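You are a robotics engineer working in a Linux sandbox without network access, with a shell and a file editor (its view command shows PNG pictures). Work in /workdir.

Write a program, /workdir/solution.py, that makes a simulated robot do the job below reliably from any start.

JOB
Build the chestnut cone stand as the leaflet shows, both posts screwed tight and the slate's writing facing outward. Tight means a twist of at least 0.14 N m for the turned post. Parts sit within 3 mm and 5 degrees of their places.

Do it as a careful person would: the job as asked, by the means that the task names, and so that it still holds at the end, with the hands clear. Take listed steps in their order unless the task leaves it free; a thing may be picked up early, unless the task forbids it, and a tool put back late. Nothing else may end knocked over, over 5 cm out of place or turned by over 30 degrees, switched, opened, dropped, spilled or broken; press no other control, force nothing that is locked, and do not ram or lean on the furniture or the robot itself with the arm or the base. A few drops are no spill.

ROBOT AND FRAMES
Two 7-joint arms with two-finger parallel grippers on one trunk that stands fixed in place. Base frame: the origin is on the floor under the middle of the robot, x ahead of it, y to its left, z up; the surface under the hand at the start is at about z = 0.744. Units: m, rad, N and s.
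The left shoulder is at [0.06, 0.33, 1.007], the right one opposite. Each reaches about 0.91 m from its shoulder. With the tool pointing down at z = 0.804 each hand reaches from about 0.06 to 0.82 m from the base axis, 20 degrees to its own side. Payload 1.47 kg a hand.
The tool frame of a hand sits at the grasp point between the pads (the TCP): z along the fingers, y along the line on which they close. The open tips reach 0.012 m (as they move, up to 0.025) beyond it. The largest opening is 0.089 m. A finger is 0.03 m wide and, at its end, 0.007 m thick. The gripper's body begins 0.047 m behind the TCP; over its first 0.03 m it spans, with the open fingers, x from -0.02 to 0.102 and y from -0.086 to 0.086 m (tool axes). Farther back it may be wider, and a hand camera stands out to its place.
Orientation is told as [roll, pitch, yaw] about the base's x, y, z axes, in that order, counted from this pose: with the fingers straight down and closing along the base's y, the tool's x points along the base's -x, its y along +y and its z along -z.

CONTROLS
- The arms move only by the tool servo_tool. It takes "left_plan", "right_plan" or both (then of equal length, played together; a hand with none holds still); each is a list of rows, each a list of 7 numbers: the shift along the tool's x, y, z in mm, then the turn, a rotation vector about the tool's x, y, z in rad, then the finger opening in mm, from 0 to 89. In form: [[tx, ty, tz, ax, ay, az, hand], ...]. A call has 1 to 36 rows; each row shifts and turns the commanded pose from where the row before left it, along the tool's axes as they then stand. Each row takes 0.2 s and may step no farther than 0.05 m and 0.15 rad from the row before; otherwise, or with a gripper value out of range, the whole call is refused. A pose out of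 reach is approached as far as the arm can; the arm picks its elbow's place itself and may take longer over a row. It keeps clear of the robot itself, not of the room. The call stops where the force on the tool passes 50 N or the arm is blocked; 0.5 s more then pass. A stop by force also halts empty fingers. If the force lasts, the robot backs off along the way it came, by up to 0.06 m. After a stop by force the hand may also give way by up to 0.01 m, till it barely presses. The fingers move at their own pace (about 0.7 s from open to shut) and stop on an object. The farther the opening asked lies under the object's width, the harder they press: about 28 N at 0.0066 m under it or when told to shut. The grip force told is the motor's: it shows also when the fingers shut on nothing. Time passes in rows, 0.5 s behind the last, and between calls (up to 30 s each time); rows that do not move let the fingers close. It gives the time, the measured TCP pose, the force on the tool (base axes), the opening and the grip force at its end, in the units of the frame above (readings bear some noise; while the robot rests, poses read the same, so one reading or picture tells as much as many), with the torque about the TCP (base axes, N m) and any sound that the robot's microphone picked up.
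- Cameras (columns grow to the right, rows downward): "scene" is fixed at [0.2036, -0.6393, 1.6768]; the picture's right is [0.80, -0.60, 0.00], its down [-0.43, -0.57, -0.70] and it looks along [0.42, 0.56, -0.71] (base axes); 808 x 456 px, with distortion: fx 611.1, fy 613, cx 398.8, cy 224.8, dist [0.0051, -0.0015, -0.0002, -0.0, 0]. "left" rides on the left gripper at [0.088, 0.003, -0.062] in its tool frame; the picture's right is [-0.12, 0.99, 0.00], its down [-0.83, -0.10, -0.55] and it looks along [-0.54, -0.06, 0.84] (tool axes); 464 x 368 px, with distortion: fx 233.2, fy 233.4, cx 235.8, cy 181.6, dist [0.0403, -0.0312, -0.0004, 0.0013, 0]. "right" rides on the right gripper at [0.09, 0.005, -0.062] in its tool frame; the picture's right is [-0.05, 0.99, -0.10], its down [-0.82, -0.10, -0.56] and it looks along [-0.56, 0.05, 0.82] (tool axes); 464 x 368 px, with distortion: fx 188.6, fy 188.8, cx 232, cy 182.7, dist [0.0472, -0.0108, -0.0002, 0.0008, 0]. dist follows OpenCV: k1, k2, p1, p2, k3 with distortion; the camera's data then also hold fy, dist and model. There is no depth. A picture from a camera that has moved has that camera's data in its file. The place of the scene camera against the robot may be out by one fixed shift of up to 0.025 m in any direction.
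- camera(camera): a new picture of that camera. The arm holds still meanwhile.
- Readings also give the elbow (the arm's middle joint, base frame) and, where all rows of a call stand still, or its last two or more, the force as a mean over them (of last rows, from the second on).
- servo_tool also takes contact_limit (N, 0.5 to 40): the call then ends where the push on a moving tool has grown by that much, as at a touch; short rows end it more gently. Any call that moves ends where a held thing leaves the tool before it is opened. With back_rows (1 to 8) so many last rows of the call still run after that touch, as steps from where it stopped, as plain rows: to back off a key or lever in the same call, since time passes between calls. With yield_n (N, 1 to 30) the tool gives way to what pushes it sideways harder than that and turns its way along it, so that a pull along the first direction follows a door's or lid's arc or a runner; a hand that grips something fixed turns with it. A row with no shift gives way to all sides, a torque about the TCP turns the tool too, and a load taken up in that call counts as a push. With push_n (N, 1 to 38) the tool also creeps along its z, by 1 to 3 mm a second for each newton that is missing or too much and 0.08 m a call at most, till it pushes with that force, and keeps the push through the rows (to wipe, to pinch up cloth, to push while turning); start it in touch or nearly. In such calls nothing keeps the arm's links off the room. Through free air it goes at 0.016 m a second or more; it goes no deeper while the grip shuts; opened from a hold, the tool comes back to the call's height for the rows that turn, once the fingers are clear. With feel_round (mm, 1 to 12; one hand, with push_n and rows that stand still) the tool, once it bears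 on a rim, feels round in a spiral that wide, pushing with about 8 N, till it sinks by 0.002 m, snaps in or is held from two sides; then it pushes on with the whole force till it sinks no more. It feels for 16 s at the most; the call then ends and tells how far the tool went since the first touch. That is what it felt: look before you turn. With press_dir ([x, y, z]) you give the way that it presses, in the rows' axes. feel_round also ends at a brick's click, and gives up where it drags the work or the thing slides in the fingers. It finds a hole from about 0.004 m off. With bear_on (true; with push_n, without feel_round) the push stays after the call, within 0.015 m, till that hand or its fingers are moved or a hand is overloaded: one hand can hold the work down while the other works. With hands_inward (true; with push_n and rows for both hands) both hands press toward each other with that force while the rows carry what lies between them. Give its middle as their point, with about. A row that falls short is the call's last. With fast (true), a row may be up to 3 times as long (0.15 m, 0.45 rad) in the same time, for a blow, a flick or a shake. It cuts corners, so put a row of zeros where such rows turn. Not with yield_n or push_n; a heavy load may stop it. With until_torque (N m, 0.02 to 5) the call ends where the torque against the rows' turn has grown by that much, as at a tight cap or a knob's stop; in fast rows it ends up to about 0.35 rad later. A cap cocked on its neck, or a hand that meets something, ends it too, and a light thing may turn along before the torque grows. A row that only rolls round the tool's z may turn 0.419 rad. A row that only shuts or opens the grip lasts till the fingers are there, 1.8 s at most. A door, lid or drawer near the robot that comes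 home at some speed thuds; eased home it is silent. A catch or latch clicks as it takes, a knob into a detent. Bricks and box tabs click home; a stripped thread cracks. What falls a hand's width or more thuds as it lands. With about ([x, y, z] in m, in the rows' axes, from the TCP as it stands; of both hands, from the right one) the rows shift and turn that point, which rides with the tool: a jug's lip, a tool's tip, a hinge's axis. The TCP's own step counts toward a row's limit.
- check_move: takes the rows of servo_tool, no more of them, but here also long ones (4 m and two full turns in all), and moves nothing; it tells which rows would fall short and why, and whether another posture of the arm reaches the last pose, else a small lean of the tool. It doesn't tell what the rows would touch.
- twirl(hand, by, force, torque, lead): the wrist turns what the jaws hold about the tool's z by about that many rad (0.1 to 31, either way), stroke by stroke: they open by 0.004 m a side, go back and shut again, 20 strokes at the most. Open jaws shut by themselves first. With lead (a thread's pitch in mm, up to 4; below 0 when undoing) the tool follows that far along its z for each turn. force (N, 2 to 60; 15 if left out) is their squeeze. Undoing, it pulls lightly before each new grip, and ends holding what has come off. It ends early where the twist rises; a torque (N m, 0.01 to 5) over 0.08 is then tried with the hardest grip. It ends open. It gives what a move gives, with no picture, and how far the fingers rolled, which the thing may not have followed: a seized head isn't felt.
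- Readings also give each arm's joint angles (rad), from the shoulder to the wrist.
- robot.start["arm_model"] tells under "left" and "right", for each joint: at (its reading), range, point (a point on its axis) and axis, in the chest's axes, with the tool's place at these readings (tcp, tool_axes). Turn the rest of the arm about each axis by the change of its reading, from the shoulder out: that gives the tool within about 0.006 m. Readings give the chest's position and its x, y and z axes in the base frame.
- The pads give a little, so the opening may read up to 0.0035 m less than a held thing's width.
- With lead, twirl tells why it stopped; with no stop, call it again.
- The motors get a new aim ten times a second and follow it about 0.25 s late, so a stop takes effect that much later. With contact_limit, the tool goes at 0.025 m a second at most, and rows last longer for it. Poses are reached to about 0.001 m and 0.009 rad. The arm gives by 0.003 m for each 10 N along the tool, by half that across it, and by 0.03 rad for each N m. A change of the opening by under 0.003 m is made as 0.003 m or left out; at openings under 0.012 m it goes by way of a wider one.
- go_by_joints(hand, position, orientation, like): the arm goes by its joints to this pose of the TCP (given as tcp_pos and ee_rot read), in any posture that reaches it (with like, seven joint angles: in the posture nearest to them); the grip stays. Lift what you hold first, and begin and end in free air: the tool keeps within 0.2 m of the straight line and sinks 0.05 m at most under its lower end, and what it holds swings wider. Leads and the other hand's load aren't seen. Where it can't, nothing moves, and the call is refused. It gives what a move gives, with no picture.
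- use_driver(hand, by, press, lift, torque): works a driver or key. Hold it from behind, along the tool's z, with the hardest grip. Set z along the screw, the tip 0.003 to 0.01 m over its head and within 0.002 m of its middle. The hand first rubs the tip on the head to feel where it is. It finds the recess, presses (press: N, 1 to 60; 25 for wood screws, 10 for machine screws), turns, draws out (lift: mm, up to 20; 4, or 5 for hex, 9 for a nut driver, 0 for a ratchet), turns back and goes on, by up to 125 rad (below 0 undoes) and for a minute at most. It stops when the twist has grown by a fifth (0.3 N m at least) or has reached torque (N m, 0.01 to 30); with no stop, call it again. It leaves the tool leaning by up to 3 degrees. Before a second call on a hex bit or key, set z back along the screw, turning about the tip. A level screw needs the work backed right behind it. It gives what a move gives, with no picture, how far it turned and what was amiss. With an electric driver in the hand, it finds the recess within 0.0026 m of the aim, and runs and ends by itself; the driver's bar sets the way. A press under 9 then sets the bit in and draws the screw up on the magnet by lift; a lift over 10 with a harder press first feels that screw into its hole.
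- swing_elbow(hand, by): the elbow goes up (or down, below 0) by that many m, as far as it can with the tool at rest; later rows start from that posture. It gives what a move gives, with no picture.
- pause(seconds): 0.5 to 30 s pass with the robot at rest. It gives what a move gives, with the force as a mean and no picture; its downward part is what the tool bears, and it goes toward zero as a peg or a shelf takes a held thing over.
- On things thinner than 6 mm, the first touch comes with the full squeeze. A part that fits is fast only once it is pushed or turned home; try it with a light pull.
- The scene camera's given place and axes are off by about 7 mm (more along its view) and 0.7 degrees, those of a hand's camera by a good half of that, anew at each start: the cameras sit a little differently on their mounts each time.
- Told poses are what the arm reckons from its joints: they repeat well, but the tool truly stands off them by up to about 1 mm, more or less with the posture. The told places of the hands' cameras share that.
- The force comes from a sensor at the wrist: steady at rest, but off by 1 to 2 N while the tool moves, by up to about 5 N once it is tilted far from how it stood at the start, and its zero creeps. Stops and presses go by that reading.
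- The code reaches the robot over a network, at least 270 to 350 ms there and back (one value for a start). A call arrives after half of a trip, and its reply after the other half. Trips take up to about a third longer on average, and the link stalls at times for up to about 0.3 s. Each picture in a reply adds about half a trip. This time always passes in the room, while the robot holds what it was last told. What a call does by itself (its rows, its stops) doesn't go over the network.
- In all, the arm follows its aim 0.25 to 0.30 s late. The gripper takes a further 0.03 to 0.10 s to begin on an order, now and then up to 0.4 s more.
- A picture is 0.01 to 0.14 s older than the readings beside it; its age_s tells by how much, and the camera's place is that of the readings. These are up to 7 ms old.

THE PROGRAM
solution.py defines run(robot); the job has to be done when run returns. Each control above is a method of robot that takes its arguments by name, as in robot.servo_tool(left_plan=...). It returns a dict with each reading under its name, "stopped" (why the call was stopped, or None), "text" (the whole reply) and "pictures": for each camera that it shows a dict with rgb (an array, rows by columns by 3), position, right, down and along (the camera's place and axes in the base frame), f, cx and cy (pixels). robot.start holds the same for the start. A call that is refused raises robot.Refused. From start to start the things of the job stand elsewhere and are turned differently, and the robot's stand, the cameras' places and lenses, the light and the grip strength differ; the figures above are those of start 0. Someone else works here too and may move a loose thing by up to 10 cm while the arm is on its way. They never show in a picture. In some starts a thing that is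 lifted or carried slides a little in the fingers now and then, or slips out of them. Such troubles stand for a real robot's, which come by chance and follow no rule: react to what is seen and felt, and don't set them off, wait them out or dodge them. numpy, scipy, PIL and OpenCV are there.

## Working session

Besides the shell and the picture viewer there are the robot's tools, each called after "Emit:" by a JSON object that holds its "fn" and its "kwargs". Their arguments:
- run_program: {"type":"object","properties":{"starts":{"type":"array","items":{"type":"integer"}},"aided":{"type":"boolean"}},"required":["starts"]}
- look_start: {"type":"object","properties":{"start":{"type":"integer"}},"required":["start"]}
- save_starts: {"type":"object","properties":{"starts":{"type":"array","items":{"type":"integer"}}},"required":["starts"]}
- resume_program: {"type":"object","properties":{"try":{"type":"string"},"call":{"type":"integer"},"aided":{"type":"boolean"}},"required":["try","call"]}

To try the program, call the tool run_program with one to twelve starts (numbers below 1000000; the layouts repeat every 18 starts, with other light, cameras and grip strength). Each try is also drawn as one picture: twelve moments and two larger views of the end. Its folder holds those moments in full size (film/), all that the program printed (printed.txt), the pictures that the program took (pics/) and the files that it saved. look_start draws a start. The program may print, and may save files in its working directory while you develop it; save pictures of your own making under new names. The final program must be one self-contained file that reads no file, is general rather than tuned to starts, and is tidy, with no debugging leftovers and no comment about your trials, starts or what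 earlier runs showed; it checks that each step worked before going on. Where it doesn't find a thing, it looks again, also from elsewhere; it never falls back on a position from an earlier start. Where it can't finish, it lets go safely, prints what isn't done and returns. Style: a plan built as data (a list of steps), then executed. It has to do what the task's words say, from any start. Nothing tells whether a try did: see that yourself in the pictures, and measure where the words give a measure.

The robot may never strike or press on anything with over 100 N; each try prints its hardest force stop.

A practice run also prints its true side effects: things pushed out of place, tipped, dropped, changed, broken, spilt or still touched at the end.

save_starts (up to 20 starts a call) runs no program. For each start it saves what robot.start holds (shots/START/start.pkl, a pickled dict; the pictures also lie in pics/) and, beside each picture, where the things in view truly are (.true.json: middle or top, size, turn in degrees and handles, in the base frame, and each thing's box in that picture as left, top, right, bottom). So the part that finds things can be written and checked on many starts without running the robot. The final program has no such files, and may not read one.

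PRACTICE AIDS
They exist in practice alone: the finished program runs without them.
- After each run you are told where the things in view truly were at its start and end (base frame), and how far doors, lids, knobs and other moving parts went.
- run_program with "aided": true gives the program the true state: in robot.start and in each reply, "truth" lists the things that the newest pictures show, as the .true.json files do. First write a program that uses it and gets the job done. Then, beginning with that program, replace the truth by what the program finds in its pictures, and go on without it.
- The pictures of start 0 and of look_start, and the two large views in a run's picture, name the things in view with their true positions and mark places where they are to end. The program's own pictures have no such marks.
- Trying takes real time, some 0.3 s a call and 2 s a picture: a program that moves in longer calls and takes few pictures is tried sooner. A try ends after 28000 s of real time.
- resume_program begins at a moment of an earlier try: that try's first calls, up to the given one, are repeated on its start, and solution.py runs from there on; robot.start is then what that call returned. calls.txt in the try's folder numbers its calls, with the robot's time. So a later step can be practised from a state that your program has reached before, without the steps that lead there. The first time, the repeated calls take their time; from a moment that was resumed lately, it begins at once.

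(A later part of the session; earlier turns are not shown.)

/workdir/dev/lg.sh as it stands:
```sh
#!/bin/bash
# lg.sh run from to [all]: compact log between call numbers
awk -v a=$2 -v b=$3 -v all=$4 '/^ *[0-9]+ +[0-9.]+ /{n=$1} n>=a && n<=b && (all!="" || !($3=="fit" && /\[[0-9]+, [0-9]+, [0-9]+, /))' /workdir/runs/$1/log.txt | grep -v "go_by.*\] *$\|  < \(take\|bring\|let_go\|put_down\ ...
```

```bash
cd /workdir && grep -n "STEP 8" runs/033_start47/log.txt | head -12; n=$(grep "STEP 8" runs/033_start47/log.txt | sed -n 2p | awk '{print $1}'); m=$(grep "STEP 8" runs/033_start47/log.txt | sed -n 3p | awk '{print $1}'); bash dev/lg.sh 033_start47 $n $m all | cut -c1-200
```

```text
800: 450 1221.1 STEP 8 stand the slate in the slot, its writing outward
831: 470 1260.8 STEP 8 stand the slate in the slot, its writing outward
995: 513 1355.2 STEP 8 stand the slate in the slot, its writing outward
1005: 517 1364.5 STEP 8 stand the slate in the slot, its writing outward
1045: 533 1394.6 STEP 8 stand the slate in the slot, its writing outward
1085: 549 1421.8 STEP 8 stand the slate in the slot, its writing outward
1125: 565 1448.4 STEP 8 stand the slate in the slot, its writing outward
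1165: 581 1477.4 STEP 8 stand the slate in the slot, its writing outward
1205: 597 1506.8 STEP 8 stand the slate in the slot, its writing outward
 470 l 1 -> [691. 377.3 862.8] w0.0 g22.7 F[0.1 -0.1 -0.5] 
 470 ! SETBACK in bring the slate slipped out of the fingers
 470 STEP 8 stand the slate in the slot, its writing outward
 470 > free_hands
 472 > Scene.relearn
 474 l 1 -> [416.3 278.4 1060.7] w88.8 g0.1 F[-0.2 0.2 -0.3] 
 484 fit foot@[699.7 -12.1 759.3] rpy[0. 0. -93.6] [475, 478, 481, 484] share 0.73/159 moved [0.9 4. 0. ] 0.0° err [0.7 3.89 0.91]
 484 fit slate@[268.7 -291.5 737.9] rpy[90. 0. 87.4] [475, 478, 481, 484] share 0.32/97 moved [-3.3 -7.5 0. ] 7.4° err [-458.31 -717.46 -9.15]
 484 fit slate@[268.7 -291.4 737.9] rpy[90. 0. -92.6] [475, 478, 481, 484] share 0.32/97 moved [-3.3 -7.4 0. ] 7.4° err [-458.31 -717.45 -9.15]
 484 fit slate@[279.1 -286.8 737.9] rpy[90. 0. -54.4] [475, 478, 481, 484] share 0.22/105 moved [7.1 13.2 0. ] 6.4° err [-447.88 -712.78 -9.15]
 484 fit slate@[279.1 -286.8 737.9] rpy[90. 0. 125.6] [475, 478, 481, 484] share 0.22/105 moved [7.1 13.2 0. ] 6.4° err [-447.89 -712.77 -9.15]
 484 fit slate@[260.9 -285.6 765.5] rpy[0. 0. -39.3] [475, 478, 481, 484] share 0.09/72 moved [-15.1 10.4 0. ] 12.7° err [-466.09 -711.59 18.52]
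 484 fit slate@[260.7 -285.4 765.5] rpy[0. 0. 140.7] [475, 478, 481, 484] share 0.09/72 moved [-15.3 10.6 0. ] 12.7° err [-466.29 -711.4 18.52]
 484 fit slate@[283.9 217.1 765.5] rpy[0. 0. -133.6] [475, 478, 481, 484] share 0.16/96 moved [-12.1 -6.9 0. ] 10.4° err [-443.06 -208.94 18.52]
 484 fit slate@[283.9 217.1 765.5] rpy[0. 0. 46.4] [475, 478, 481, 484] share 0.16/96 moved [-12.1 -6.9 0. ] 10.4° err [-443.06 -208.94 18.52]
 484 fit slate@[284.1 -201.9 762.9] rpy[90. -0. 87.3] [475, 478, 481, 484] share 0.23/85 moved [4.1 2.1 0. ] 12.7° err [-442.85 -627.88 15.91]
 484 fit slate@[283.7 -209.9 762.9] rpy[90. 0. -92.7] [475, 478, 481, 484] share 0.23/86 moved [3.7 -5.9 0. ] 12.7° err [-443.33 -635.93 15.91]
 484 fit slate@[280.5 -267.7 762.9] rpy[90. 0. 125.9] [475, 478, 481, 484] share 0.21/69 moved [4.5 12.3 0. ] 10.1° err [-446.5 -693.66 15.91]
 484 fit slate@[280.5 -267.7 762.9] rpy[90. 0. -54.1] [475, 478, 481, 484] share 0.21/69 moved [4.5 12.3 0. ] 10.1° err [-446.5 -693.67 15.91]
 484 fit slate@[282.2 -268. 790.6] rpy[0. 0. 125.5] [475, 478, 481, 484] share 0.17/63 moved [-1.8 24. 0. ] 6.5° err [-444.75 -693.95 43.59]
 484 fit slate@[282.2 -268. 790.6] rpy[0. 0. -54.5] [475, 478, 481, 484] share 0.17/63 moved [-1.8 24. 0. ] 6.5° err [-444.75 -693.95 43.59]
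 484 fit slate@[290.6 123.5 790.6] rpy[0. 0. 127.6] [475, 478, 481, 484] share 0.17/91 moved [-1.4 7.5 0. ] 28.4° err [-436.41 -302.46 43.59]
 484 fit slate@[290.6 123.5 790.6] rpy[0. 0. -52.3] [475, 478, 481, 484] share 0.17/91 moved [-1.4 7.5 0. ] 28.3° err [-436.44 -302.5 43.59]
 484 fit slate@[656.3 -10.8 733.3] rpy[-2.4 2.1 -92.6] [475, 478, 481, 484] share 0.67/50 moved [-1.7 -1.3 -47.9] 3.3° err [-70.69 -436.81 -13.68]
 484 fit slate@[745.3 393.4 785.2] rpy[12.5 -0.2 5.1] [475, 478, 481, 484] share 0.51/69 moved [12.2 14. 13.7] 12.7° err [18.32 -32.61 38.23]
 484 fit slate@[740.5 347.9 767.8] rpy[10.4 3.4 4.4] [475, 478, 481, 484] share 0.72/48 moved [6.7 -19.5 -15.7] 11.0° err [13.49 -78.1 20.81]
 484 fit slate@[729.1 410.7 756.9] rpy[-2.4 -4.4 15. ] [475, 478, 481, 484] share 0.43/47 moved [-3.3 19.3 -26.7] 12.8° err [2.11 -15.34 9.87]
 484 fit slate@[272.7 -294.7 732.9] rpy[72.4 -0.8 86.7] [475, 478, 481, 484] share 0.38/98 moved [0.7 -10.7 -4.9] 18.8° err [-454.27 -720.69 -14.06]
 484 fit slate@[272.7 -294.7 732.9] rpy[107.6 0.8 -93.3] [475, 478, 481, 484] share 0.38/98 moved [0.7 -10.7 -4.9] 18.8° err [-454.27 -720.69 -14.06]
 484 fit slate@[258.9 -303.8 711.7] rpy[121.4 -36.9 -34.1] [475, 478, 481, 484] share 0.48/116 moved [-13.1 -3.8 -26.1] 52.6° err [-468.08 -729.83 -35.28]
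 484 fit slate@[258.9 -303.8 711.7] rpy[58.6 36.9 145.9] [475, 478, 481, 484] share 0.48/116 moved [-13.1 -3.8 -26.1] 52.6° err [-468.09 -729.85 -35.29]
 484 fit slate@[275.1 -298.2 769.7] rpy[-22.3 5.7 -57.6] [475, 478, 481, 484] share 0.39/72 moved [-0.9 -2.2 4.2] 23.4° err [-451.94 -724.21 22.68]
 484 fit slate@[274.7 -298.1 769.4] rpy[22.4 -6. 122.3] [475, 478, 481, 484] share 0.37/73 moved [-1.3 -2.1 3.9] 23.6° err [-452.26 -724.13 22.4 ]
 484 fit slate@[277.5 215.5 740.1] rpy[-1.1 45.3 -157.6] [475, 478, 481, 484] share 0.25/108 moved [-18.5 -8.5 -25.4] 47.1° err [-449.46 -210.5 -6.9 ]
 484 fit slate@[277.5 215.5 740.1] rpy[1.1 -45.3 22.4] [475, 478, 481, 484] share 0.25/108 moved [-18.5 -8.5 -25.4] 47.1° err [-449.47 -210.5 -6.9 ]
 484 fit slate@[283.7 -210.7 759. ] rpy[140.2 -1. 85.8] [475, 478, 481, 484] share 0.57/98 moved [3.7 -6.7 -3.9] 51.9° err [-443.26 -636.65 11.99]
 484 fit slate@[283.9 -210.2 759.2] rpy[39.8 1.2 -94.2] [475, 478, 481, 484] share 0.57/98 moved [3.9 -6.2 -3.8] 51.9° err [-443.12 -636.2 12.16]
 484 fit slate@[278.7 -279.4 767.4] rpy[62. 28.4 141.3] [475, 478, 481, 484] share 0.36/78 moved [2.7 0.6 4.5] 40.9° err [-448.27 -705.39 20.4 ]
 484 fit slate@[278.7 -279.3 767.4] rpy[117.9 -28.4 -38.7] [475, 478, 481, 484] share 0.36/78 moved [2.7 0.7 4.5] 40.8° err [-448.26 -705.33 20.39]
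 484 fit slate@[276.7 -290.5 785.3] rpy[27.9 18.4 134.6] [475, 478, 481, 484] share 0.75/63 moved [-7.3 1.5 -5.3] 33.1° err [-450.33 -716.5 38.26]
 484 fit slate@[276.7 -290.5 785.2] rpy[-27.9 -18.4 -45.5] [475, 478, 481, 484] share 0.75/63 moved [-7.3 1.5 -5.4] 33.0° err [-450.33 -716.52 38.22]
 484 fit slate@[279.9 115. 797.4] rpy[-14.2 -21.3 155.4] [475, 478, 481, 484] share 0.21/71 moved [-12.1 -1. 6.8] 25.6° err [-447.07 -310.98 50.35]
 484 fit slate@[280. 115. 797.3] rpy[14.1 21.3 -24.7] [475, 478, 481, 484] share 0.21/71 moved [-12. -1. 6.8] 25.6° err [-447.04 -310.97 50.35]
 490 fit slate@[268.2 -291.6 737.9] rpy[90. 0. 87.5] [475, 478, 481, 484, 488, 490] share 0.25/151 moved [-3.8 -7.6 0. ] 7.5° err [-458.77 -717.59 -9.15]
 490 fit slate@[268.2 -291.6 737.9] rpy[90. 0. -92.5] [475, 478, 481, 484, 488, 490] share 0.25/151 moved [-3.8 -7.6 0. ] 7.5° err [-458.76 -717.57 -9.15]
 490 fit slate@[727.2 424. 737.9] rpy[90. 0. -176.8] [475, 478, 481, 484, 488, 490] share 0.91/101 moved [3.2 -8. 0. ] 0.8° err [0.21 -2. -9.15]
 490 fit slate@[727.2 424. 737.9] rpy[90. 0. 3.2] [475, 478, 481, 484, 488, 490] share 0.91/101 moved [3.2 -8. 0. ] 0.8° err [0.21 -2.01 -9.15]
 490 fit slate@[260.7 -285.2 765.5] rpy[0. 0. 141.2] [475, 478, 481, 484, 488, 490] share 0.10/116 moved [-15.3 10.8 0. ] 13.2° err [-466.3 -711.19 18.52]
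 490 fit slate@[260.7 -285.2 765.5] rpy[0. 0. -38.7] [475, 478, 481, 484, 488, 490] share 0.09/116 moved [-15.3 10.8 0. ] 13.3° err [-466.31 -711.23 18.52]
 490 fit slate@[274.5 203. 765.5] rpy[0. 0. -143.5] [475, 478, 481, 484, 488, 490] share 0.19/135 moved [-21.5 -21. 0. ] 0.5° err [-452.5 -222.96 18.52]
 490 fit slate@[274.3 203.2 765.5] rpy[0. 0. 36.4] [475, 478, 481, 484, 488, 490] share 0.18/135 moved [-21.7 -20.8 0. ] 0.4° err [-452.67 -222.76 18.52]
 490 fit slate@[284.1 -202. 762.9] rpy[90. 0. 87.1] [475, 478, 481, 484, 488, 490] share 0.19/139 moved [4.1 2. 0. ] 12.9° err [-442.88 -627.98 15.91]
 490 fit slate@[284.1 -202. 762.9] rpy[90. 0. -92.9] [475, 478, 481, 484, 488, 490] share 0.19/139 moved [4.1 2. 0. ] 12.9° err [-442.88 -627.99 15.91]
 490 fit slate@[726.5 424.5 762.9] rpy[90. 0. 3.2] [475, 478, 481, 484, 488, 490] share 0.36/175 moved [-1.5 -3.5 0. ] 0.8° err [-0.46 -1.51 15.91]
 490 fit slate@[726.5 424.5 762.9] rpy[90. 0. -176.8] [475, 478, 481, 484, 488, 490] share 0.36/175 moved [-1.5 -3.5 0. ] 0.8° err [-0.46 -1.51 15.91]
 490 fit slate@[282.1 -267.9 790.6] rpy[0. 0. 126.] [475, 478, 481, 484, 488, 490] share 0.17/97 moved [-1.9 24.1 0. ] 6.0° err [-444.86 -693.91 43.59]
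 490 fit slate@[282.1 -267.9 790.6] rpy[0. 0. -54.] [475, 478, 481, 484, 488, 490] share 0.17/97 moved [-1.9 24.1 0. ] 6.0° err [-444.86 -693.94 43.59]
 490 fit slate@[292.3 124.6 790.6] rpy[0. 0. 126.5] [475, 478, 481, 484, 488, 490] share 0.13/105 moved [0.3 8.6 0. ] 29.5° err [-434.69 -301.36 43.59]
 490 fit slate@[292.5 124.8 790.6] rpy[0. 0. -53.7] [475, 478, 481, 484, 488, 490] share 0.13/105 moved [0.5 8.8 0. ] 29.7° err [-434.5 -301.21 43.59]
 490 fit slate@[656.5 -10.9 732.5] rpy[-2.1 1.8 -92.8] [475, 478, 481, 484, 488, 490] share 0.75/69 moved [-1.5 -1.4 -48.7] 2.9° err [-70.48 -436.94 -14.52]
 490 fit slate@[730.3 404.7 738.5] rpy[4.6 -10.9 4.7] [475, 478, 481, 484, 488, 490] share 0.60/105 moved [-2.8 25.3 -33. ] 12.0° err [3.31 -21.32 -8.51]
 490 fit slate@[724.4 367.3 778. ] rpy[-32.4 -13.2 0.4] [475, 478, 481, 484, 488, 490] share 0.25/170 moved [-9.3 -0.1 -5.5] 35.3° err [-2.57 -58.73 31.05]
 490 fit slate@[733.7 409.7 764.7] rpy[-0.5 16.8 7.7] [475, 478, 481, 484, 488, 490] share 0.38/144 moved [1.2 18.4 -18.8] 17.4° err [6.65 -16.27 17.74]
 490 fit slate@[273.1 -295.3 732.9] rpy[72.2 3.1 89.2] [475, 478, 481, 484, 488, 490] share 0.31/152 moved [1.1 -11.3 -4.9] 20.5° err [-453.92 -721.3 -14.08]
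 490 fit slate@[273.1 -295.3 732.9] rpy[107.8 -3.1 -90.8] [475, 478, 481, 484, 488, 490] share 0.31/152 moved [1.1 -11.3 -4.9] 20.5° err [-453.92 -721.3 -14.08]
 490 fit slate@[726.9 426.6 746. ] rpy[109.2 0.3 -176.9] [475, 478, 481, 484, 488, 490] share 0.96/185 moved [2.9 -5.4 8.1] 19.2° err [-0.06 0.62 -1.03]
 490 fit slate@[726.9 426.6 746. ] rpy[70.8 -0.3 3.1] [475, 478, 481, 484, 488, 490] share 0.96/185 moved [2.9 -5.4 8.1] 19.2° err [-0.06 0.63 -1.03]
 490 fit slate@[273.4 -293.6 776.9] rpy[27.7 20.7 135.6] [475, 478, 481, 484, 488, 490] share 0.58/100 moved [-2.6 2.4 11.4] 34.2° err [-453.61 -719.57 29.93]
 490 fit slate@[273.4 -293.6 776.9] rpy[-27.7 -20.7 -44.4] [475, 478, 481, 484, 488, 490] share 0.58/100 moved [-2.6 2.4 11.4] 34.2° err [-453.61 -719.59 29.91]
 490 fit slate@[286.6 219.1 750.5] rpy[-6. 45.5 -153.7] [475, 478, 481, 484, 488, 490] share 0.32/159 moved [-9.4 -4.9 -15. ] 46.3° err [-440.36 -206.91 3.52]
 490 fit slate@[286.6 219.1 750.5] rpy[6. -45.5 26.3] [475, 478, 481, 484, 488, 490] share 0.32/159 moved [-9.4 -4.9 -15. ] 46.3° err [-440.36 -206.91 3.52]
 490 fit slate@[297.2 -182.3 793.6] rpy[92.8 0.1 88.9] [475, 478, 481, 484, 488, 490] share 0.37/117 moved [17.2 21.7 30.7] 11.4° err [-429.83 -608.31 46.6 ]
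 490 fit slate@[297.2 -182.3 793.6] rpy[87.2 -0.1 -91.1] [475, 478, 481, 484, 488, 490] share 0.37/117 moved [17.2 21.7 30.7] 11.4° err [-429.83 -608.31 46.6 ]
 490 fit slate@[727. 426.5 746.4] rpy[70.9 -0.1 3.2] [475, 478, 481, 484, 488, 490] share 0.96/186 moved [-1. -1.5 -16.5] 19.1° err [-0.05 0.45 -0.57]
 490 fit slate@[727. 426.5 746.4] rpy[109.1 0.1 -176.8] [475, 478, 481, 484, 488, 490] share 0.96/186 moved [-1. -1.5 -16.5] 19.1° err [-0.05 0.45 -0.57]
 490 fit slate@[275.5 -294.2 779.8] rpy[28.6 22.5 136.8] [475, 478, 481, 484, 488, 490] share 0.58/97 moved [-8.5 -2.2 -10.8] 35.8° err [-451.5 -720.23 32.83]
 490 fit slate@[275.5 -294.2 779.8] rpy[-28.6 -22.6 -43.1] [475, 478, 481, 484, 488, 490] share 0.59/97 moved [-8.5 -2.2 -10.8] 35.9° err [-451.53 -720.2 32.83]
 490 fit slate@[282.1 115.2 809.4] rpy[-3.1 -22. 152.6] [475, 478, 481, 484, 488, 490] share 0.19/71 moved [-9.9 -0.8 18.8] 22.6° err [-444.9 -310.84 62.4 ]
 490 fit slate@[282.1 115.1 809.3] rpy[3.1 22.1 -27.3] [475, 478, 481, 484, 488, 490] share 0.19/71 moved [-9.9 -0.9 18.8] 22.6° err [-444.92 -310.87 62.35]
 490 < Scene.relearn scale 1.044 table 734.2
 foot@[699.7 -12.1 759.3] rpy[0. 0. -93.6] err [0.7 3.89 0.91]
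 slate holder@[733.1 379.4 742.6] rpy[0. 0. 3.1] err [-1.9 0.37 0.55]
 cone@[715.3 -13.1 856.4] rpy[0. 0. -93.6]* err [0.33 4.91 0.49]
 cone@[710.1 -96.5 856.4] rpy[0. 0. -93.6]* err [2.09 5.54 0.49]
 post@[705.8 -164.2 811.5] rpy[0. 0. -93.6]* err [0.84 3.8 -0.96]
 post@[724.8 138. 811.5] rpy[0. 0. -93.6]* err [0.81 5.02 -0.96]
 rail@[715.3 -13.1 854.3] rpy[0. 0. -93.6]* err [1.33 4.91 -0.72]
 cone@[720.6 70.3 856.4] rpy[0. 0. -93.6]* err [1.56 4.29 0.49]
 slate@[727. 426.5 746.4] rpy[70.9 -0.1 3.2] err [-0.05 0.45 -0.57]
 490 > hold_slate_up
 490 > writing_on
 492 fit slate@[726.8 426. 746.1] rpy[71.3 0.1 3.2] [492] share 0.96/46 moved [-0.1 -0.5 -0.3] 0.5° err [-0.16 -0.02 -0.86]
 492 < writing_on -1
 492 < hold_slate_up 
 492 > make_handy
 492 > shove
 493 l 1 -> [676.7 418.5 902.3] w0.0 g22.7 F[-0.3 0. -0.2] 
 496 fit slate@[726.8 426.5 746.6] rpy[-110.5 0.2 3.5] [496] share 0.95/42 moved [-0. 0.6 0.4] 1.8° err [-0.17 0.55 -0.44]
 497 l 19c3.0 -> [745. 382. 779.6] w0.0 g22.7 F[0. 0. -0.1] 
 497 short of [-0.2 0.4 -0.1]
 498 l 16c8 -> [727.5 423.4 780. ] w0.0 g22.9 F[0.2 0. 0. ] 
 498 short of [-0.5 0.2 0.3]
 499 l 6 -> [728.1 422.9 835.4] w0.0 g22.7 F[0.2 0.1 -0.4] 
 501 > Scene.relearn
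 503 l 1 -> [416.4 278. 1060.5] w88.8 g0.0 F[-0.1 0. -0.1] 
 513 fit slate@[725.4 440.4 737.9] rpy[90. 0. 3.4] [504, 507, 510, 513] share 0.96/53 moved [-2.6 -7.6 0. ] 0.6° err [0.4 -0.57 0.85]
 513 fit slate@[725.4 440.4 737.9] rpy[90. 0. -176.6] [504, 507, 510, 513] share 0.96/53 moved [-2.6 -7.6 0. ] 0.6° err [0.4 -0.57 0.85]
 513 fit slate@[268.6 -292.5 737.9] rpy[90. 0. -92.7] [504, 507, 510, 513] share 0.34/98 moved [-3.4 -8.5 0. ] 7.3° err [-456.38 -733.45 0.85]
 513 fit slate@[268.6 -292.4 737.9] rpy[90. 0. 87.3] [504, 507, 510, 513] share 0.35/98 moved [-3.4 -8.4 0. ] 7.3° err [-456.39 -733.45 0.85]
 513 < Scene.relearn scale 1.044 table 734.2
 foot@[699.8 -12.2 759.3] rpy[0. 0. -93.6] err [0.8 3.83 0.91]
 slate holder@[733.1 379.4 742.6] rpy[0. 0. 3.1] 
 cone@[715.4 -13.2 856.4] rpy[0. 0. -93.6]* err [0.43 4.85 0.49]
 cone@[710.2 -96.5 856.4] rpy[0. 0. -93.6]* err [2.19 5.47 0.49]
 post@[705.9 -164.3 811.5] rpy[0. 0. -93.6]* err [0.93 3.74 -0.96]
 post@[724.9 138. 811.5] rpy[0. 0. -93.6]* err [0.94 4.96 -0.96]
 rail@[715.4 -13.2 854.3] rpy[0. 0. -93.6]* err [1.43 4.85 -0.72]
 cone@[720.7 70.2 856.4] rpy[0. 0. -93.6]* err [1.68 4.22 0.49]
 slate@[725.4 440.4 737.9] rpy[90. 0. 3.4] err [0.4 -0.57 0.85]
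 513 < shove 
 513 < make_handy 
 513 STEP 8 stand the slate in the slot, its writing outward
 513 > hold_slate_up
 513 > writing_on
```

```bash
cd /workdir && cat src/c_vision.py
```

```text
# ---------------------------------------------------------------- seeing

def camera_pose(picture):
    axes = Rotation.from_matrix(np.c_[picture['right'], picture['down'], picture['along']]).as_matrix()
    return frame(axes, 1000 * np.array(picture['position']))


def sample(image, pixels):
    """Reads an image at an array of (column, row) places."""
    spots = np.float32(pixels).reshape(len(pixels), -1, 2)
    return cv2.remap(image, spots, None, cv2.INTER_LINEAR).reshape(pixels.shape[:-1] + image.shape[2:])


class Camera:
    """A hand camera: how it sits on the tool, how that is to be corrected, and the table's colour in it."""

    def __init__(self, picture, tool):
        self.gaze = inv(tool) @ camera_pose(picture) @ turn(X, radians(13))  # the middle of the part without fingers
        self.correction = np.eye(4)
        self.tint = None


class View:
    """One picture as maps of the tones, with the arms' balls as a screen in front of it."""

    def __init__(self, picture, camera, centres, radii):
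        self.camera, self.told = camera, camera_pose(picture)
        self.focal, self.axis = np.array([picture['f'], picture['fy']]), np.array([picture['cx'], picture['cy']])
        self.distortion = picture['dist']
        rgb = cv2.GaussianBlur(np.float32(picture['rgb']), (0, 0), 0.6) + 0.1
        if camera.tint is None:
            camera.tint = np.median((rgb / rgb.mean(2, keepdims=True))[40:230, 80:-80], (0, 1))
        self.rgb = rgb / camera.tint
        red, green, blue = cv2.split(self.rgb)
        self.warmth = (red - blue) / (red + blue + 15)
        self.light = self.rgb.max(2) / np.percentile(self.rgb, 60).astype(np.float32)
        warm = np.clip((self.warmth - 0.09) / 0.12, 0, 1)
        self.tones = np.dstack([warm, np.clip((0.8 - self.light) / 0.2, 0, 1) * (1 - warm),
                                np.clip((self.warmth - 0.015) / 0.03, 0, 1) * (1 - warm),
                                np.clip((green - blue) / np.maximum(red - blue, 1) - 0.3, 0, 1) * warm])
        self.screen = np.zeros(warm.shape, np.float32)
        self.screen[4:-4, 4:-4] = 1e4
        pixels, depth = self.project(centres)
        stretch = norm(centres - self.eye, axis=1) / np.maximum(depth, 1)
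        for i in np.argsort(-depth):
            if depth[i] > radii[i] + 10 and stretch[i] < 2:
                size, (u, v) = 2 * self.focal[0] * (radii[i] + 2) / depth[i] + 5, pixels[i] - self.axis
                shape = (pixels[i].tolist(), (size * stretch[i], size), np.degrees(np.arctan2(v, u)))
                cv2.ellipse(self.screen, shape, float(depth[i] - radii[i]), -1)

    @property
    def eye(self):
        return (self.told @ self.camera.correction)[:3, 3]

    def project(self, points):
        """Pixels and depths of points."""
        pose = self.told @ self.camera.correction
        local = (points - pose[:3, 3]) @ pose[:3, :3]
        flat = local[..., :2] / np.maximum(local[..., 2:], 1)
        k1, k2, p1, p2, _ = self.distortion
        square = np.minimum((flat ** 2).sum(-1, keepdims=True), 2.5)
        gain = 1 + k1 * square + k2 * square ** 2 + 2 * np.clip(flat, -2, 2) @ [[p2], [p1]]
        return (flat * gain + square * [p2, p1]) * self.focal + self.axis, local[..., Z]

    def shows(self, points):
        """Which points lie in the picture and are not behind an arm."""
        pixels, depth = self.project(points)
        return (depth > 30) & (depth < sample(self.screen, np.round(pixels)))

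    def zoom(self, thing):
        """Pixels to the mm at a thing's distance."""
        return self.focal[0] / max(norm(thing.centre - self.eye), 100)

    def outline(self, thing):
        rows = thing.outline(place(inv(thing.pose), [self.eye])[0] / thing.scale)
        return rows[rows[:, 10] > 0]

    def pixels(self, thing, points):
        return self.project(place(thing.pose, np.asarray(points) * thing.scale))[0]

    def crossings(self, thing, rows):
        """The pixels of outline rows, and the directions in the picture that lead out of the thing there."""
        pixels = self.pixels(thing, rows[:, :3])
        along, out = (self.pixels(thing, rows[:, :3] + 0.1 * way) - pixels for way in (rows[:, 3:6], rows[:, 6:9]))
        across = unit(along) @ [[0, 1], [-1, 0]]
        return pixels, across * np.sign((across * out).sum(1, keepdims=True))

    def match(self, thing, others, reach):
        """Looks across the thing's outline, so many pixels each way, for the edges that belong to it."""
        rows = self.outline(thing)
        points = place(thing.pose, rows[:, :3] * thing.scale)
        keep = self.shows(points) if len(rows) else np.zeros(0, bool)
        if keep.any():
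            others = [other for other in others if other is not thing and other.distance(thing.centre) < 260]
            sight = unit(self.eye - points)
            keep &= ~meets(others, points, sight)
            keep &= ~meets([other for other in others if other.tone == thing.tone], points, -sight)
        if not keep.any():
            return None
        rows, tone = rows[keep], rows[keep, 9].astype(int)
        pixels, across = self.crossings(thing, rows)
        steps = np.arange(-reach - 2, reach + 2.1, 0.5)
        strength = self.edge_strength(pixels[:, None] + across[:, None] * steps[:, None], tone)
        offset, peak = nearest_peak(strength, steps[2:-2], reach)
        return Match(rows[:, :3], tone, pixels + across * offset[:, None], across, offset, peak > 0.3)

    def edge_strength(self, lines, tone):
        """Along lines that lead out of a thing: how much each place looks like the end of its tone."""
        def fall(values):
            return cv2.GaussianBlur(values[:, :-4] - values[:, 4:], (5, 1), 0.8)
        tones, light = sample(self.tones, lines), sample(self.light, lines)
        stone = np.hypot(4 * fall(np.log(light + 0.05)), 20 * fall(np.minimum(sample(self.warmth, lines), 0.08)))
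        dark = -3 * fall(light) * (tones[:, :-4, DARK] > 0.2)
        return np.choose(tone[:, None], [fall(tones[..., WARM]), dark, stone])


Match = namedtuple('Match', 'points tone pixels across offset found')


def nearest_peak(strength, steps, reach):
    """For each row, the place and height of a strong peak near the middle."""
    rows = np.arange(len(strength))
    at = (strength * np.exp(-0.5 * (steps / reach) ** 2)).argmax(1)
    for _ in range(3):
        at = np.clip(at, 1, len(steps) - 2)
        before, peak, after = around = strength[rows, at + np.array([[-1], [0], [1]])]
        fine = steps[at] + 0.25 * np.clip((after - before) / np.maximum(2 * peak - before - after, 1e-6), -1, 1)
        at += around.argmax(0) - 1
    return fine, peak


def meets(things, points, directions):
    """Which rays run into one of the things within a hand's length."""
    length, hit = np.full(len(points), 1.0), np.zeros(len(points), bool)
    for _ in range(12 if things else 0):
        free = np.min([thing.distance(points + length[:, None] * directions) for thing in things], 0)
        hit |= free < 0.5 + 0.01 * length
        length = np.minimum(length + np.maximum(free, 4), 170)
    return hit


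def adjust(update, spread, things, views, others, reaches, slack=1.0):
    """Finds the numbers with which update() lays the things' outlines on the edges in the views.

    More numbers take up how far blur lets each tone swell and, as slack allows, how far each view is off.
    """
    def misfit(trial):
        update(trial[:count] * spread)
        swell, errors = 0.2 * trial[count:count + 3], dict(zip(views, trial[count + 3:].reshape(-1, 3)))
        misses = [np.zeros(0)]
        for view, thing, m in matches:
            error = slack * errors[view] * np.hypot([0.3, 0.3, 0.2], view.zoom(thing) * np.array([0.6, 0.6, 0.3]))
            miss = ((view.pixels(thing, m.points) + error[:2] - m.pixels) * m.across).sum(1) + swell[m.tone] + error[2]
            misses.append(miss[m.found] / max(slack * view.zoom(thing), 1))
        return np.concatenate(misses)
    count = len(spread)
    numbers = np.zeros(count + 3 + 3 * len(views))
    identity = np.eye(len(numbers))
    for reach in reaches:
        matches = [(view, thing, m) for view, thing in product(views, things) if (m := view.match(thing, others, reach))]
        miss, step = misfit(numbers), 0 * numbers
        slopes = np.array([misfit(numbers + 1e-3 * row) - miss for row in identity]) * 1e3
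        for _ in range(5):
            weighted = slopes / (0.25 + ((miss + step @ slopes) / reach) ** 2) / (1 + slack)
            step = -np.linalg.solve(weighted @ slopes.T + identity, weighted @ miss + numbers)
        numbers = numbers + step
        update(numbers[:count] * spread)


def fit(thing, views, others, spread=(8, 8, 0, 0, 0, 0.1), pivot=None, reaches=(9, 6, 3, 2, 1.5)):
    """Moves a thing onto its outline; spread tells how free it is to shift along and turn about the pivot's axes."""
    pivot, free = shift(*thing.centre) if pivot is None else pivot, np.flatnonzero(spread)
    start = inv(pivot) @ thing.pose

    def update(numbers):
        thing.pose = pivot @ nudge(numbers @ np.eye(6)[free]) @ start
    riders = [other for other in others if other.base is thing and isinstance(thing, Holder)]
    adjust(update, np.array(spread)[free], [thing] + riders, views, others, reaches)
    return agreement(thing, views, others)


def agreement(thing, views, others, within=1.6):
    """The share of the thing's outline that is found where it should be, and how many points were looked at."""
    hits = count = 0
    for view in views:
        limit = within * max(0.7 * view.zoom(thing), 1)
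        if match := view.match(thing, others, limit + 1):
            hits, count = hits + (match.found & (abs(match.offset) < limit)).sum(), count + len(match.found)
    return hits / (count + 2), count


def support(thing, poses, views):
    """For each of many poses near the thing's own, how many points of its outline would lie on edges."""
    total = 0
    for view in views:
        rows = view.outline(thing)
        across = view.crossings(thing, rows)[1] * max(1.5 * view.zoom(thing), 2)
        points = place(poses, rows[:, :3] * thing.scale)
        pixels = view.project(points)[0]
        inside, outside = (sample(view.tones, pixels + side * across)[..., thing.tone] for side in (-1, 1))
        total = total + np.where(view.shows(points), inside - 0.7 * outside, 0.5).sum(1)
    return total


def table_points(height):
    return np.stack(np.meshgrid(TABLE_X, TABLE_Y, height, indexing='ij'), -1)[:, :, 0]


def from_above(views, layers, height, masks=None):
    """Lays pictures on the level plane at this height; steep, near views count most. Gives sums and weights."""
    points, total, weights = table_points(height), 0, 0
    for i, (view, layer) in enumerate(zip(views, layers)):
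        pixels, length = view.project(points)[0], norm(view.eye - points, axis=-1)
        weight = view.shows(points) * ((view.eye[Z] - height) / length) ** 6 * (400 / length) ** 2
        weight = np.float32(weight * (sample(masks[i], pixels) if masks else 1))[..., None]
        total, weights = total + weight * np.atleast_3d(sample(layer, pixels)), weights + weight
    return total, weights


def table_extent(views, level):
    """For each y, the least and the greatest x at which the bare table top shows."""
    layers = [np.float32((view.warmth < 0.025) & (view.light > 0.3)) for view in views]
    total, weights = from_above(views, layers, level)
    labels = ndimage.label(ndimage.binary_opening((total > 0.5 * weights + 1e-4)[..., 0], np.ones((4, 4))))[0]
    bare = labels == 1 + np.bincount(labels.ravel(), minlength=2)[1:].argmax()
    limits = [np.where(bare, sign * TABLE_X[:, None], sign * 600).max(0) for sign in (-1, 1)]
    front, back = [ndimage.minimum_filter1d(ndimage.maximum_filter1d(limit, 41), 51) for limit in limits]
    return -front, back


def unexplained(view, known):
    """A mask of the picture without the known things."""
    mask = np.ones(view.light.shape, np.float32)
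    for thing in known:
        pixels, depth = view.project(place(thing.pose, view.outline(thing)[:, :3] * thing.scale))
        if len(depth) and depth.min() > 30 and thing.tone != STONE:
            cv2.fillConvexPoly(mask, cv2.convexHull(np.int32(pixels)), 0)
    return cv2.erode(mask, np.ones((5, 5)))


def guesses(thing, rest, level, views, known, room, count=4):
    """Yields the likeliest poses of a thing that rests on a level, as pairs of score and pose."""
    probes, pad = thing.probes(rest), 60
    masks, maps = [unexplained(view, known) for view in views], {}
    for height in set(probes[:, Z]):
        total, weights = from_above(views, [view.tones for view in views], level + height * thing.scale, masks)
        tones = (total + 0.3 * 0.002) / (weights + 0.002)
        maps[height] = [np.pad(tones[..., tone], pad) for tone in (WARM, DARK, STONE, YELLOW)]
    spots, yaws = table_points(level + 12), circle(90 if np.ptp(probes[:, X]) > 60 else 1)
    taken = (room.inside(spots, overhang=30) < 0) | (gap(known, spots[:, :, None], 0) < -8)
    scores, (rows, columns) = np.repeat(-np.float32(taken)[None], len(yaws), 0), taken.shape
    for yaw, score in zip(yaws, scores):
        cells = np.round(place(turn(Z, yaw), probes[:, :3] * thing.scale) / CELL).astype(int) + pad
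        for (i, j, _), (_, _, height, tone, weight) in zip(cells, probes.tolist()):
            score += weight * maps[height][int(tone)][i:i + rows, j:j + columns]
    for _ in range(count):
        k, i, j = np.unravel_index(scores.argmax(), scores.shape)
        yield scores[k, i, j], shift(TABLE_X[i], TABLE_Y[j], level) @ turn(Z, yaws[k]) @ thing.sized(rest)
        scores[np.hypot(wrap(yaws - yaws[k])[:, None, None] / 0.8, norm(spots - spots[i, j], axis=-1) / 80) < 1] = -1


def calibrate(foot, views, others):
    """Fits the foot's pose and scale together with the cameras' seats on their hands."""
    cameras = list({view.camera: None for view in views})
    pose, scale, seats = foot.pose, foot.scale, [camera.correction for camera in cameras]

    def update(numbers):
        foot.pose, foot.scale = shift(*numbers[:3]) @ pose @ turn(Z, numbers[3]), scale + numbers[4]
        for camera, seat, twist in zip(cameras, seats, numbers[5:].reshape(-1, 6)):
            camera.correction = seat @ nudge(twist)
    spread = np.array([20, 20, 20, 0.1, 0.1] + [6, 6, 6, 0.012, 0.012, 0.012] * len(cameras))
    adjust(update, spread, [foot], views, others, (12, 9, 6, 4, 2, 1.5, 1.5), slack=0)
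```

```bash
cd /workdir && bash dev/lg.sh 033_start47 513 533 all | tail -n +14 | grep -v "^ \(cone\|post\|rail\)" | cut -c1-200 | head -30;  grep -n "STEP 8\|SETBACK" runs/033_start40/log.txt | tail -32 | cut -c1-120
```

```text
 slate@[725.4 440.4 737.9] rpy[90. 0. 3.4] err [0.4 -0.57 0.85]
 513 < shove 
 513 < make_handy 
 513 STEP 8 stand the slate in the slot, its writing outward
 513 > hold_slate_up
 513 > writing_on
 517 fit slate@[723. 437.9 737.9] rpy[90. 0. 3.4] [517] share 0.15/46 moved [-2.4 -2.6 0. ] 0.0° err [-2.02 -3.15 0.85]
 517 ! SETBACK in writing_on the slate is not where it was
 517 ! SETBACK in hold_slate_up the slate is not where it was
 517 STEP 8 stand the slate in the slot, its writing outward
 517 > free_hands
 518 > Scene.relearn
 529 fit slate@[725.1 440.3 737.9] rpy[90. 0. 3.3] [520, 523, 526, 529] share 0.96/53 moved [-2.9 -7.7 0. ] 0.7° err [0.11 -0.7 0.85]
 529 fit slate@[725.1 440.3 737.9] rpy[90. 0. -176.7] [520, 523, 526, 529] share 0.96/53 moved [-2.9 -7.7 0. ] 0.7° err [0.11 -0.7 0.85]
 529 fit slate@[268.4 -296.6 737.9] rpy[90. 0. 87.1] [520, 523, 526, 529] share 0.34/90 moved [-3.6 -4.6 0. ] 7.1° err [-456.64 -737.62 0.85]
 529 fit slate@[268.4 -296.6 737.9] rpy[90. 0. -92.9] [520, 523, 526, 529] share 0.34/90 moved [-3.6 -4.6 0. ] 7.1° err [-456.64 -737.62 0.85]
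 529 < Scene.relearn scale 1.044 table 734.2
 foot@[699.7 -12.1 759.3] rpy[0. 0. -93.6] err [0.65 3.93 0.91]
 slate holder@[733.1 379.4 742.6] rpy[0. 0. 3.1] 
 slate@[725.1 440.3 737.9] rpy[90. 0. 3.3] err [0.11 -0.7 0.85]
 529 > hold_slate_up
 529 > writing_on
 533 fit slate@[722.8 437.7 737.9] rpy[90. 0. 3.4] [533] share 0.10/46 moved [-2.3 -2.6 0. ] 0.1° err [-2.17 -3.27 0.85]
 533 ! SETBACK in writing_on the slate is not where it was
 533 ! SETBACK in hold_slate_up the slate is not where it was
 533 STEP 8 stand the slate in the slot, its writing outward
 533 > free_hands
319: 148  418.2  ! SETBACK in bring the post slipped out of the fingers
320: 148  418.2  ! SETBACK in put_down the post slipped out of the fingers
473: 235  679.7  ! SETBACK in bring the rail slipped out of the fingers
557: 266  747.6  ! SETBACK in take the rail slipped out of the fingers
661: 315  845.3  ! SETBACK in take the cone slipped out of the fingers
739: 348  910.1  ! SETBACK in bring the cone slipped out of the fingers
884: 432 1096.8  ! SETBACK in take the cone slipped out of the fingers
962: 472 1180.7 STEP 8 stand the slate in the slot, its writing outward
983: 486 1210.7  ! SETBACK in take the slate slipped out of the fingers
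984: 486 1210.7 STEP 8 stand the slate in the slot, its writing outward
1100: 510 1261.0  ! SETBACK in take the slate is not where it was
1101: 510 1261.0 STEP 8 stand the slate in the slot, its writing outward
1217: 534 1311.4  ! SETBACK in take the slate is not where it was
1218: 534 1311.4 STEP 8 stand the slate in the slot, its writing outward
1334: 558 1362.8  ! SETBACK in take the slate is not where it was
1335: 558 1362.8 STEP 8 stand the slate in the slot, its writing outward
1451: 582 1412.7  ! SETBACK in take the slate is not where it was
1452: 582 1412.7 STEP 8 stand the slate in the slot, its writing outward
1584: 617 1483.8  ! SETBACK in bring the slate slipped out of the fingers
1585: 617 1483.8 STEP 8 stand the slate in the slot, its writing outward
1960: 701 1682.3 STEP 8 stand the slate in the slot, its writing outward
2109: 733 1765.3 STEP 8 stand the slate in the slot, its writing outward
2129: 745 1793.4  ! SETBACK in take the fingers did not close on the slate
2130: 745 1793.4  ! SETBACK in hold_slate_up the fingers did not close on the slate
```

```bash
cd /workdir && python3 -c "
import cv2,numpy as np
a=[cv2.imread(f) for f in ['runs/033_start47/v517.jpg','runs/033_start40/v510.jpg']]
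cv2.imwrite('/tmp/m.jpg',np.hstack(a))"; bash dev/lg.sh 033_start40 486 510 all | grep -v "^ \(cone\|post\|rail\)\|err \[-[2-9][0-9][0-9]" | cut -c1-200 | tail -32
```

```text
 486 l 8 -> [680.6 151.4 854.6] w0.0 g17.3 F[-0.6 -0.1 0.6] @8 the held thing left the tool
 486 ! SETBACK in take the slate slipped out of the fingers
 486 STEP 8 stand the slate in the slot, its writing outward
 486 > free_hands
 488 > Scene.relearn
 490 l 1 -> [435.6 271.8 1050.8] w88.8 g0.1 F[0. 0. 0.7] 
 500 fit slate@[556. 83. 771.2] rpy[1.1 0.1 161.5] [491, 494, 497, 500] share 0.06/46 moved [3.9 0.5 -3.6] 2.0° err [-142.95 -58.01 0.2 ]
 500 fit slate@[703.4 134.7 759.1] rpy[13.7 5.2 156.3] [491, 494, 497, 500] share 0.75/61 moved [-13.7 -7. -7.4] 18.1° err [4.44 -6.32 -11.88]
 500 fit slate@[703.3 144.9 766.1] rpy[8.2 -8.8 166.5] [491, 494, 497, 500] share 0.64/51 moved [-16.7 -8.5 -12.4] 12.0° err [4.27 3.86 -4.89]
 500 fit slate@[699.9 128.6 777.1] rpy[20.2 0.7 169.8] [491, 494, 497, 500] share 0.52/94 moved [-14.4 -1.4 -1.5] 20.5° err [0.89 -12.37 6.08]
 505 fit slate@[557.3 82.4 773.8] rpy[2.2 -8.1 163.1] [491, 494, 497, 500, 503, 505] share 0.31/116 moved [5.2 -0.1 -1. ] 8.4° err [-141.66 -58.63 2.78]
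 505 fit slate@[703.6 135.7 758.6] rpy[4.3 9.6 162. ] [491, 494, 497, 500, 503, 505] share 0.61/112 moved [-13.5 -6. -8. ] 11.5° err [4.64 -5.26 -12.42]
 505 fit slate@[704.5 150.1 762.3] rpy[-6.5 12. 173.6] [491, 494, 497, 500, 503, 505] share 0.51/125 moved [-15.5 -3.2 -16.2] 15.8° err [5.46 9.13 -8.69]
 505 fit slate@[707.8 126.1 771. ] rpy[14.7 -4.9 167.5] [491, 494, 497, 500, 503, 505] share 0.46/168 moved [-6.5 -4. -7.6] 15.6° err [8.75 -14.9 -0.01]
 505 < Scene.relearn scale 0.948 table 732.1
 foot@[541.2 46.1 754.9] rpy[0. 0. 163.2] err [0.19 -0.86 0.28]
 slate holder@[717.1 141.7 739.7] rpy[0. 0. 166.2] err [1.14 -0.29 0.7 ]
 slate@[703.6 135.7 758.6] rpy[4.3 9.6 162. ] err [4.64 -5.26 -12.42]
 505 > writing_on
 507 fit slate@[699. 141.3 759.4] rpy[2. -0.7 164.7] [507] share 0.65/38 moved [-4.6 5.6 0.8] 11.0° err [0.04 0.29 -11.59]
 507 < writing_on 1
 508 l 1 -> [655.6 122.2 899.3] w30.0 g0.1 F[-0.1 0.1 0.6] 
 510 fit slate@[703.3 144.1 756.7] rpy[0.1 0.9 -12.6] [510] share 0.59/25 moved [4.2 2.8 -2.7] 3.4° err [4.26 3.14 -14.25]
 510 ! SETBACK in take the slate is not where it was
 510 STEP 8 stand the slate in the slot, its writing outward
 510 > free_hands
```

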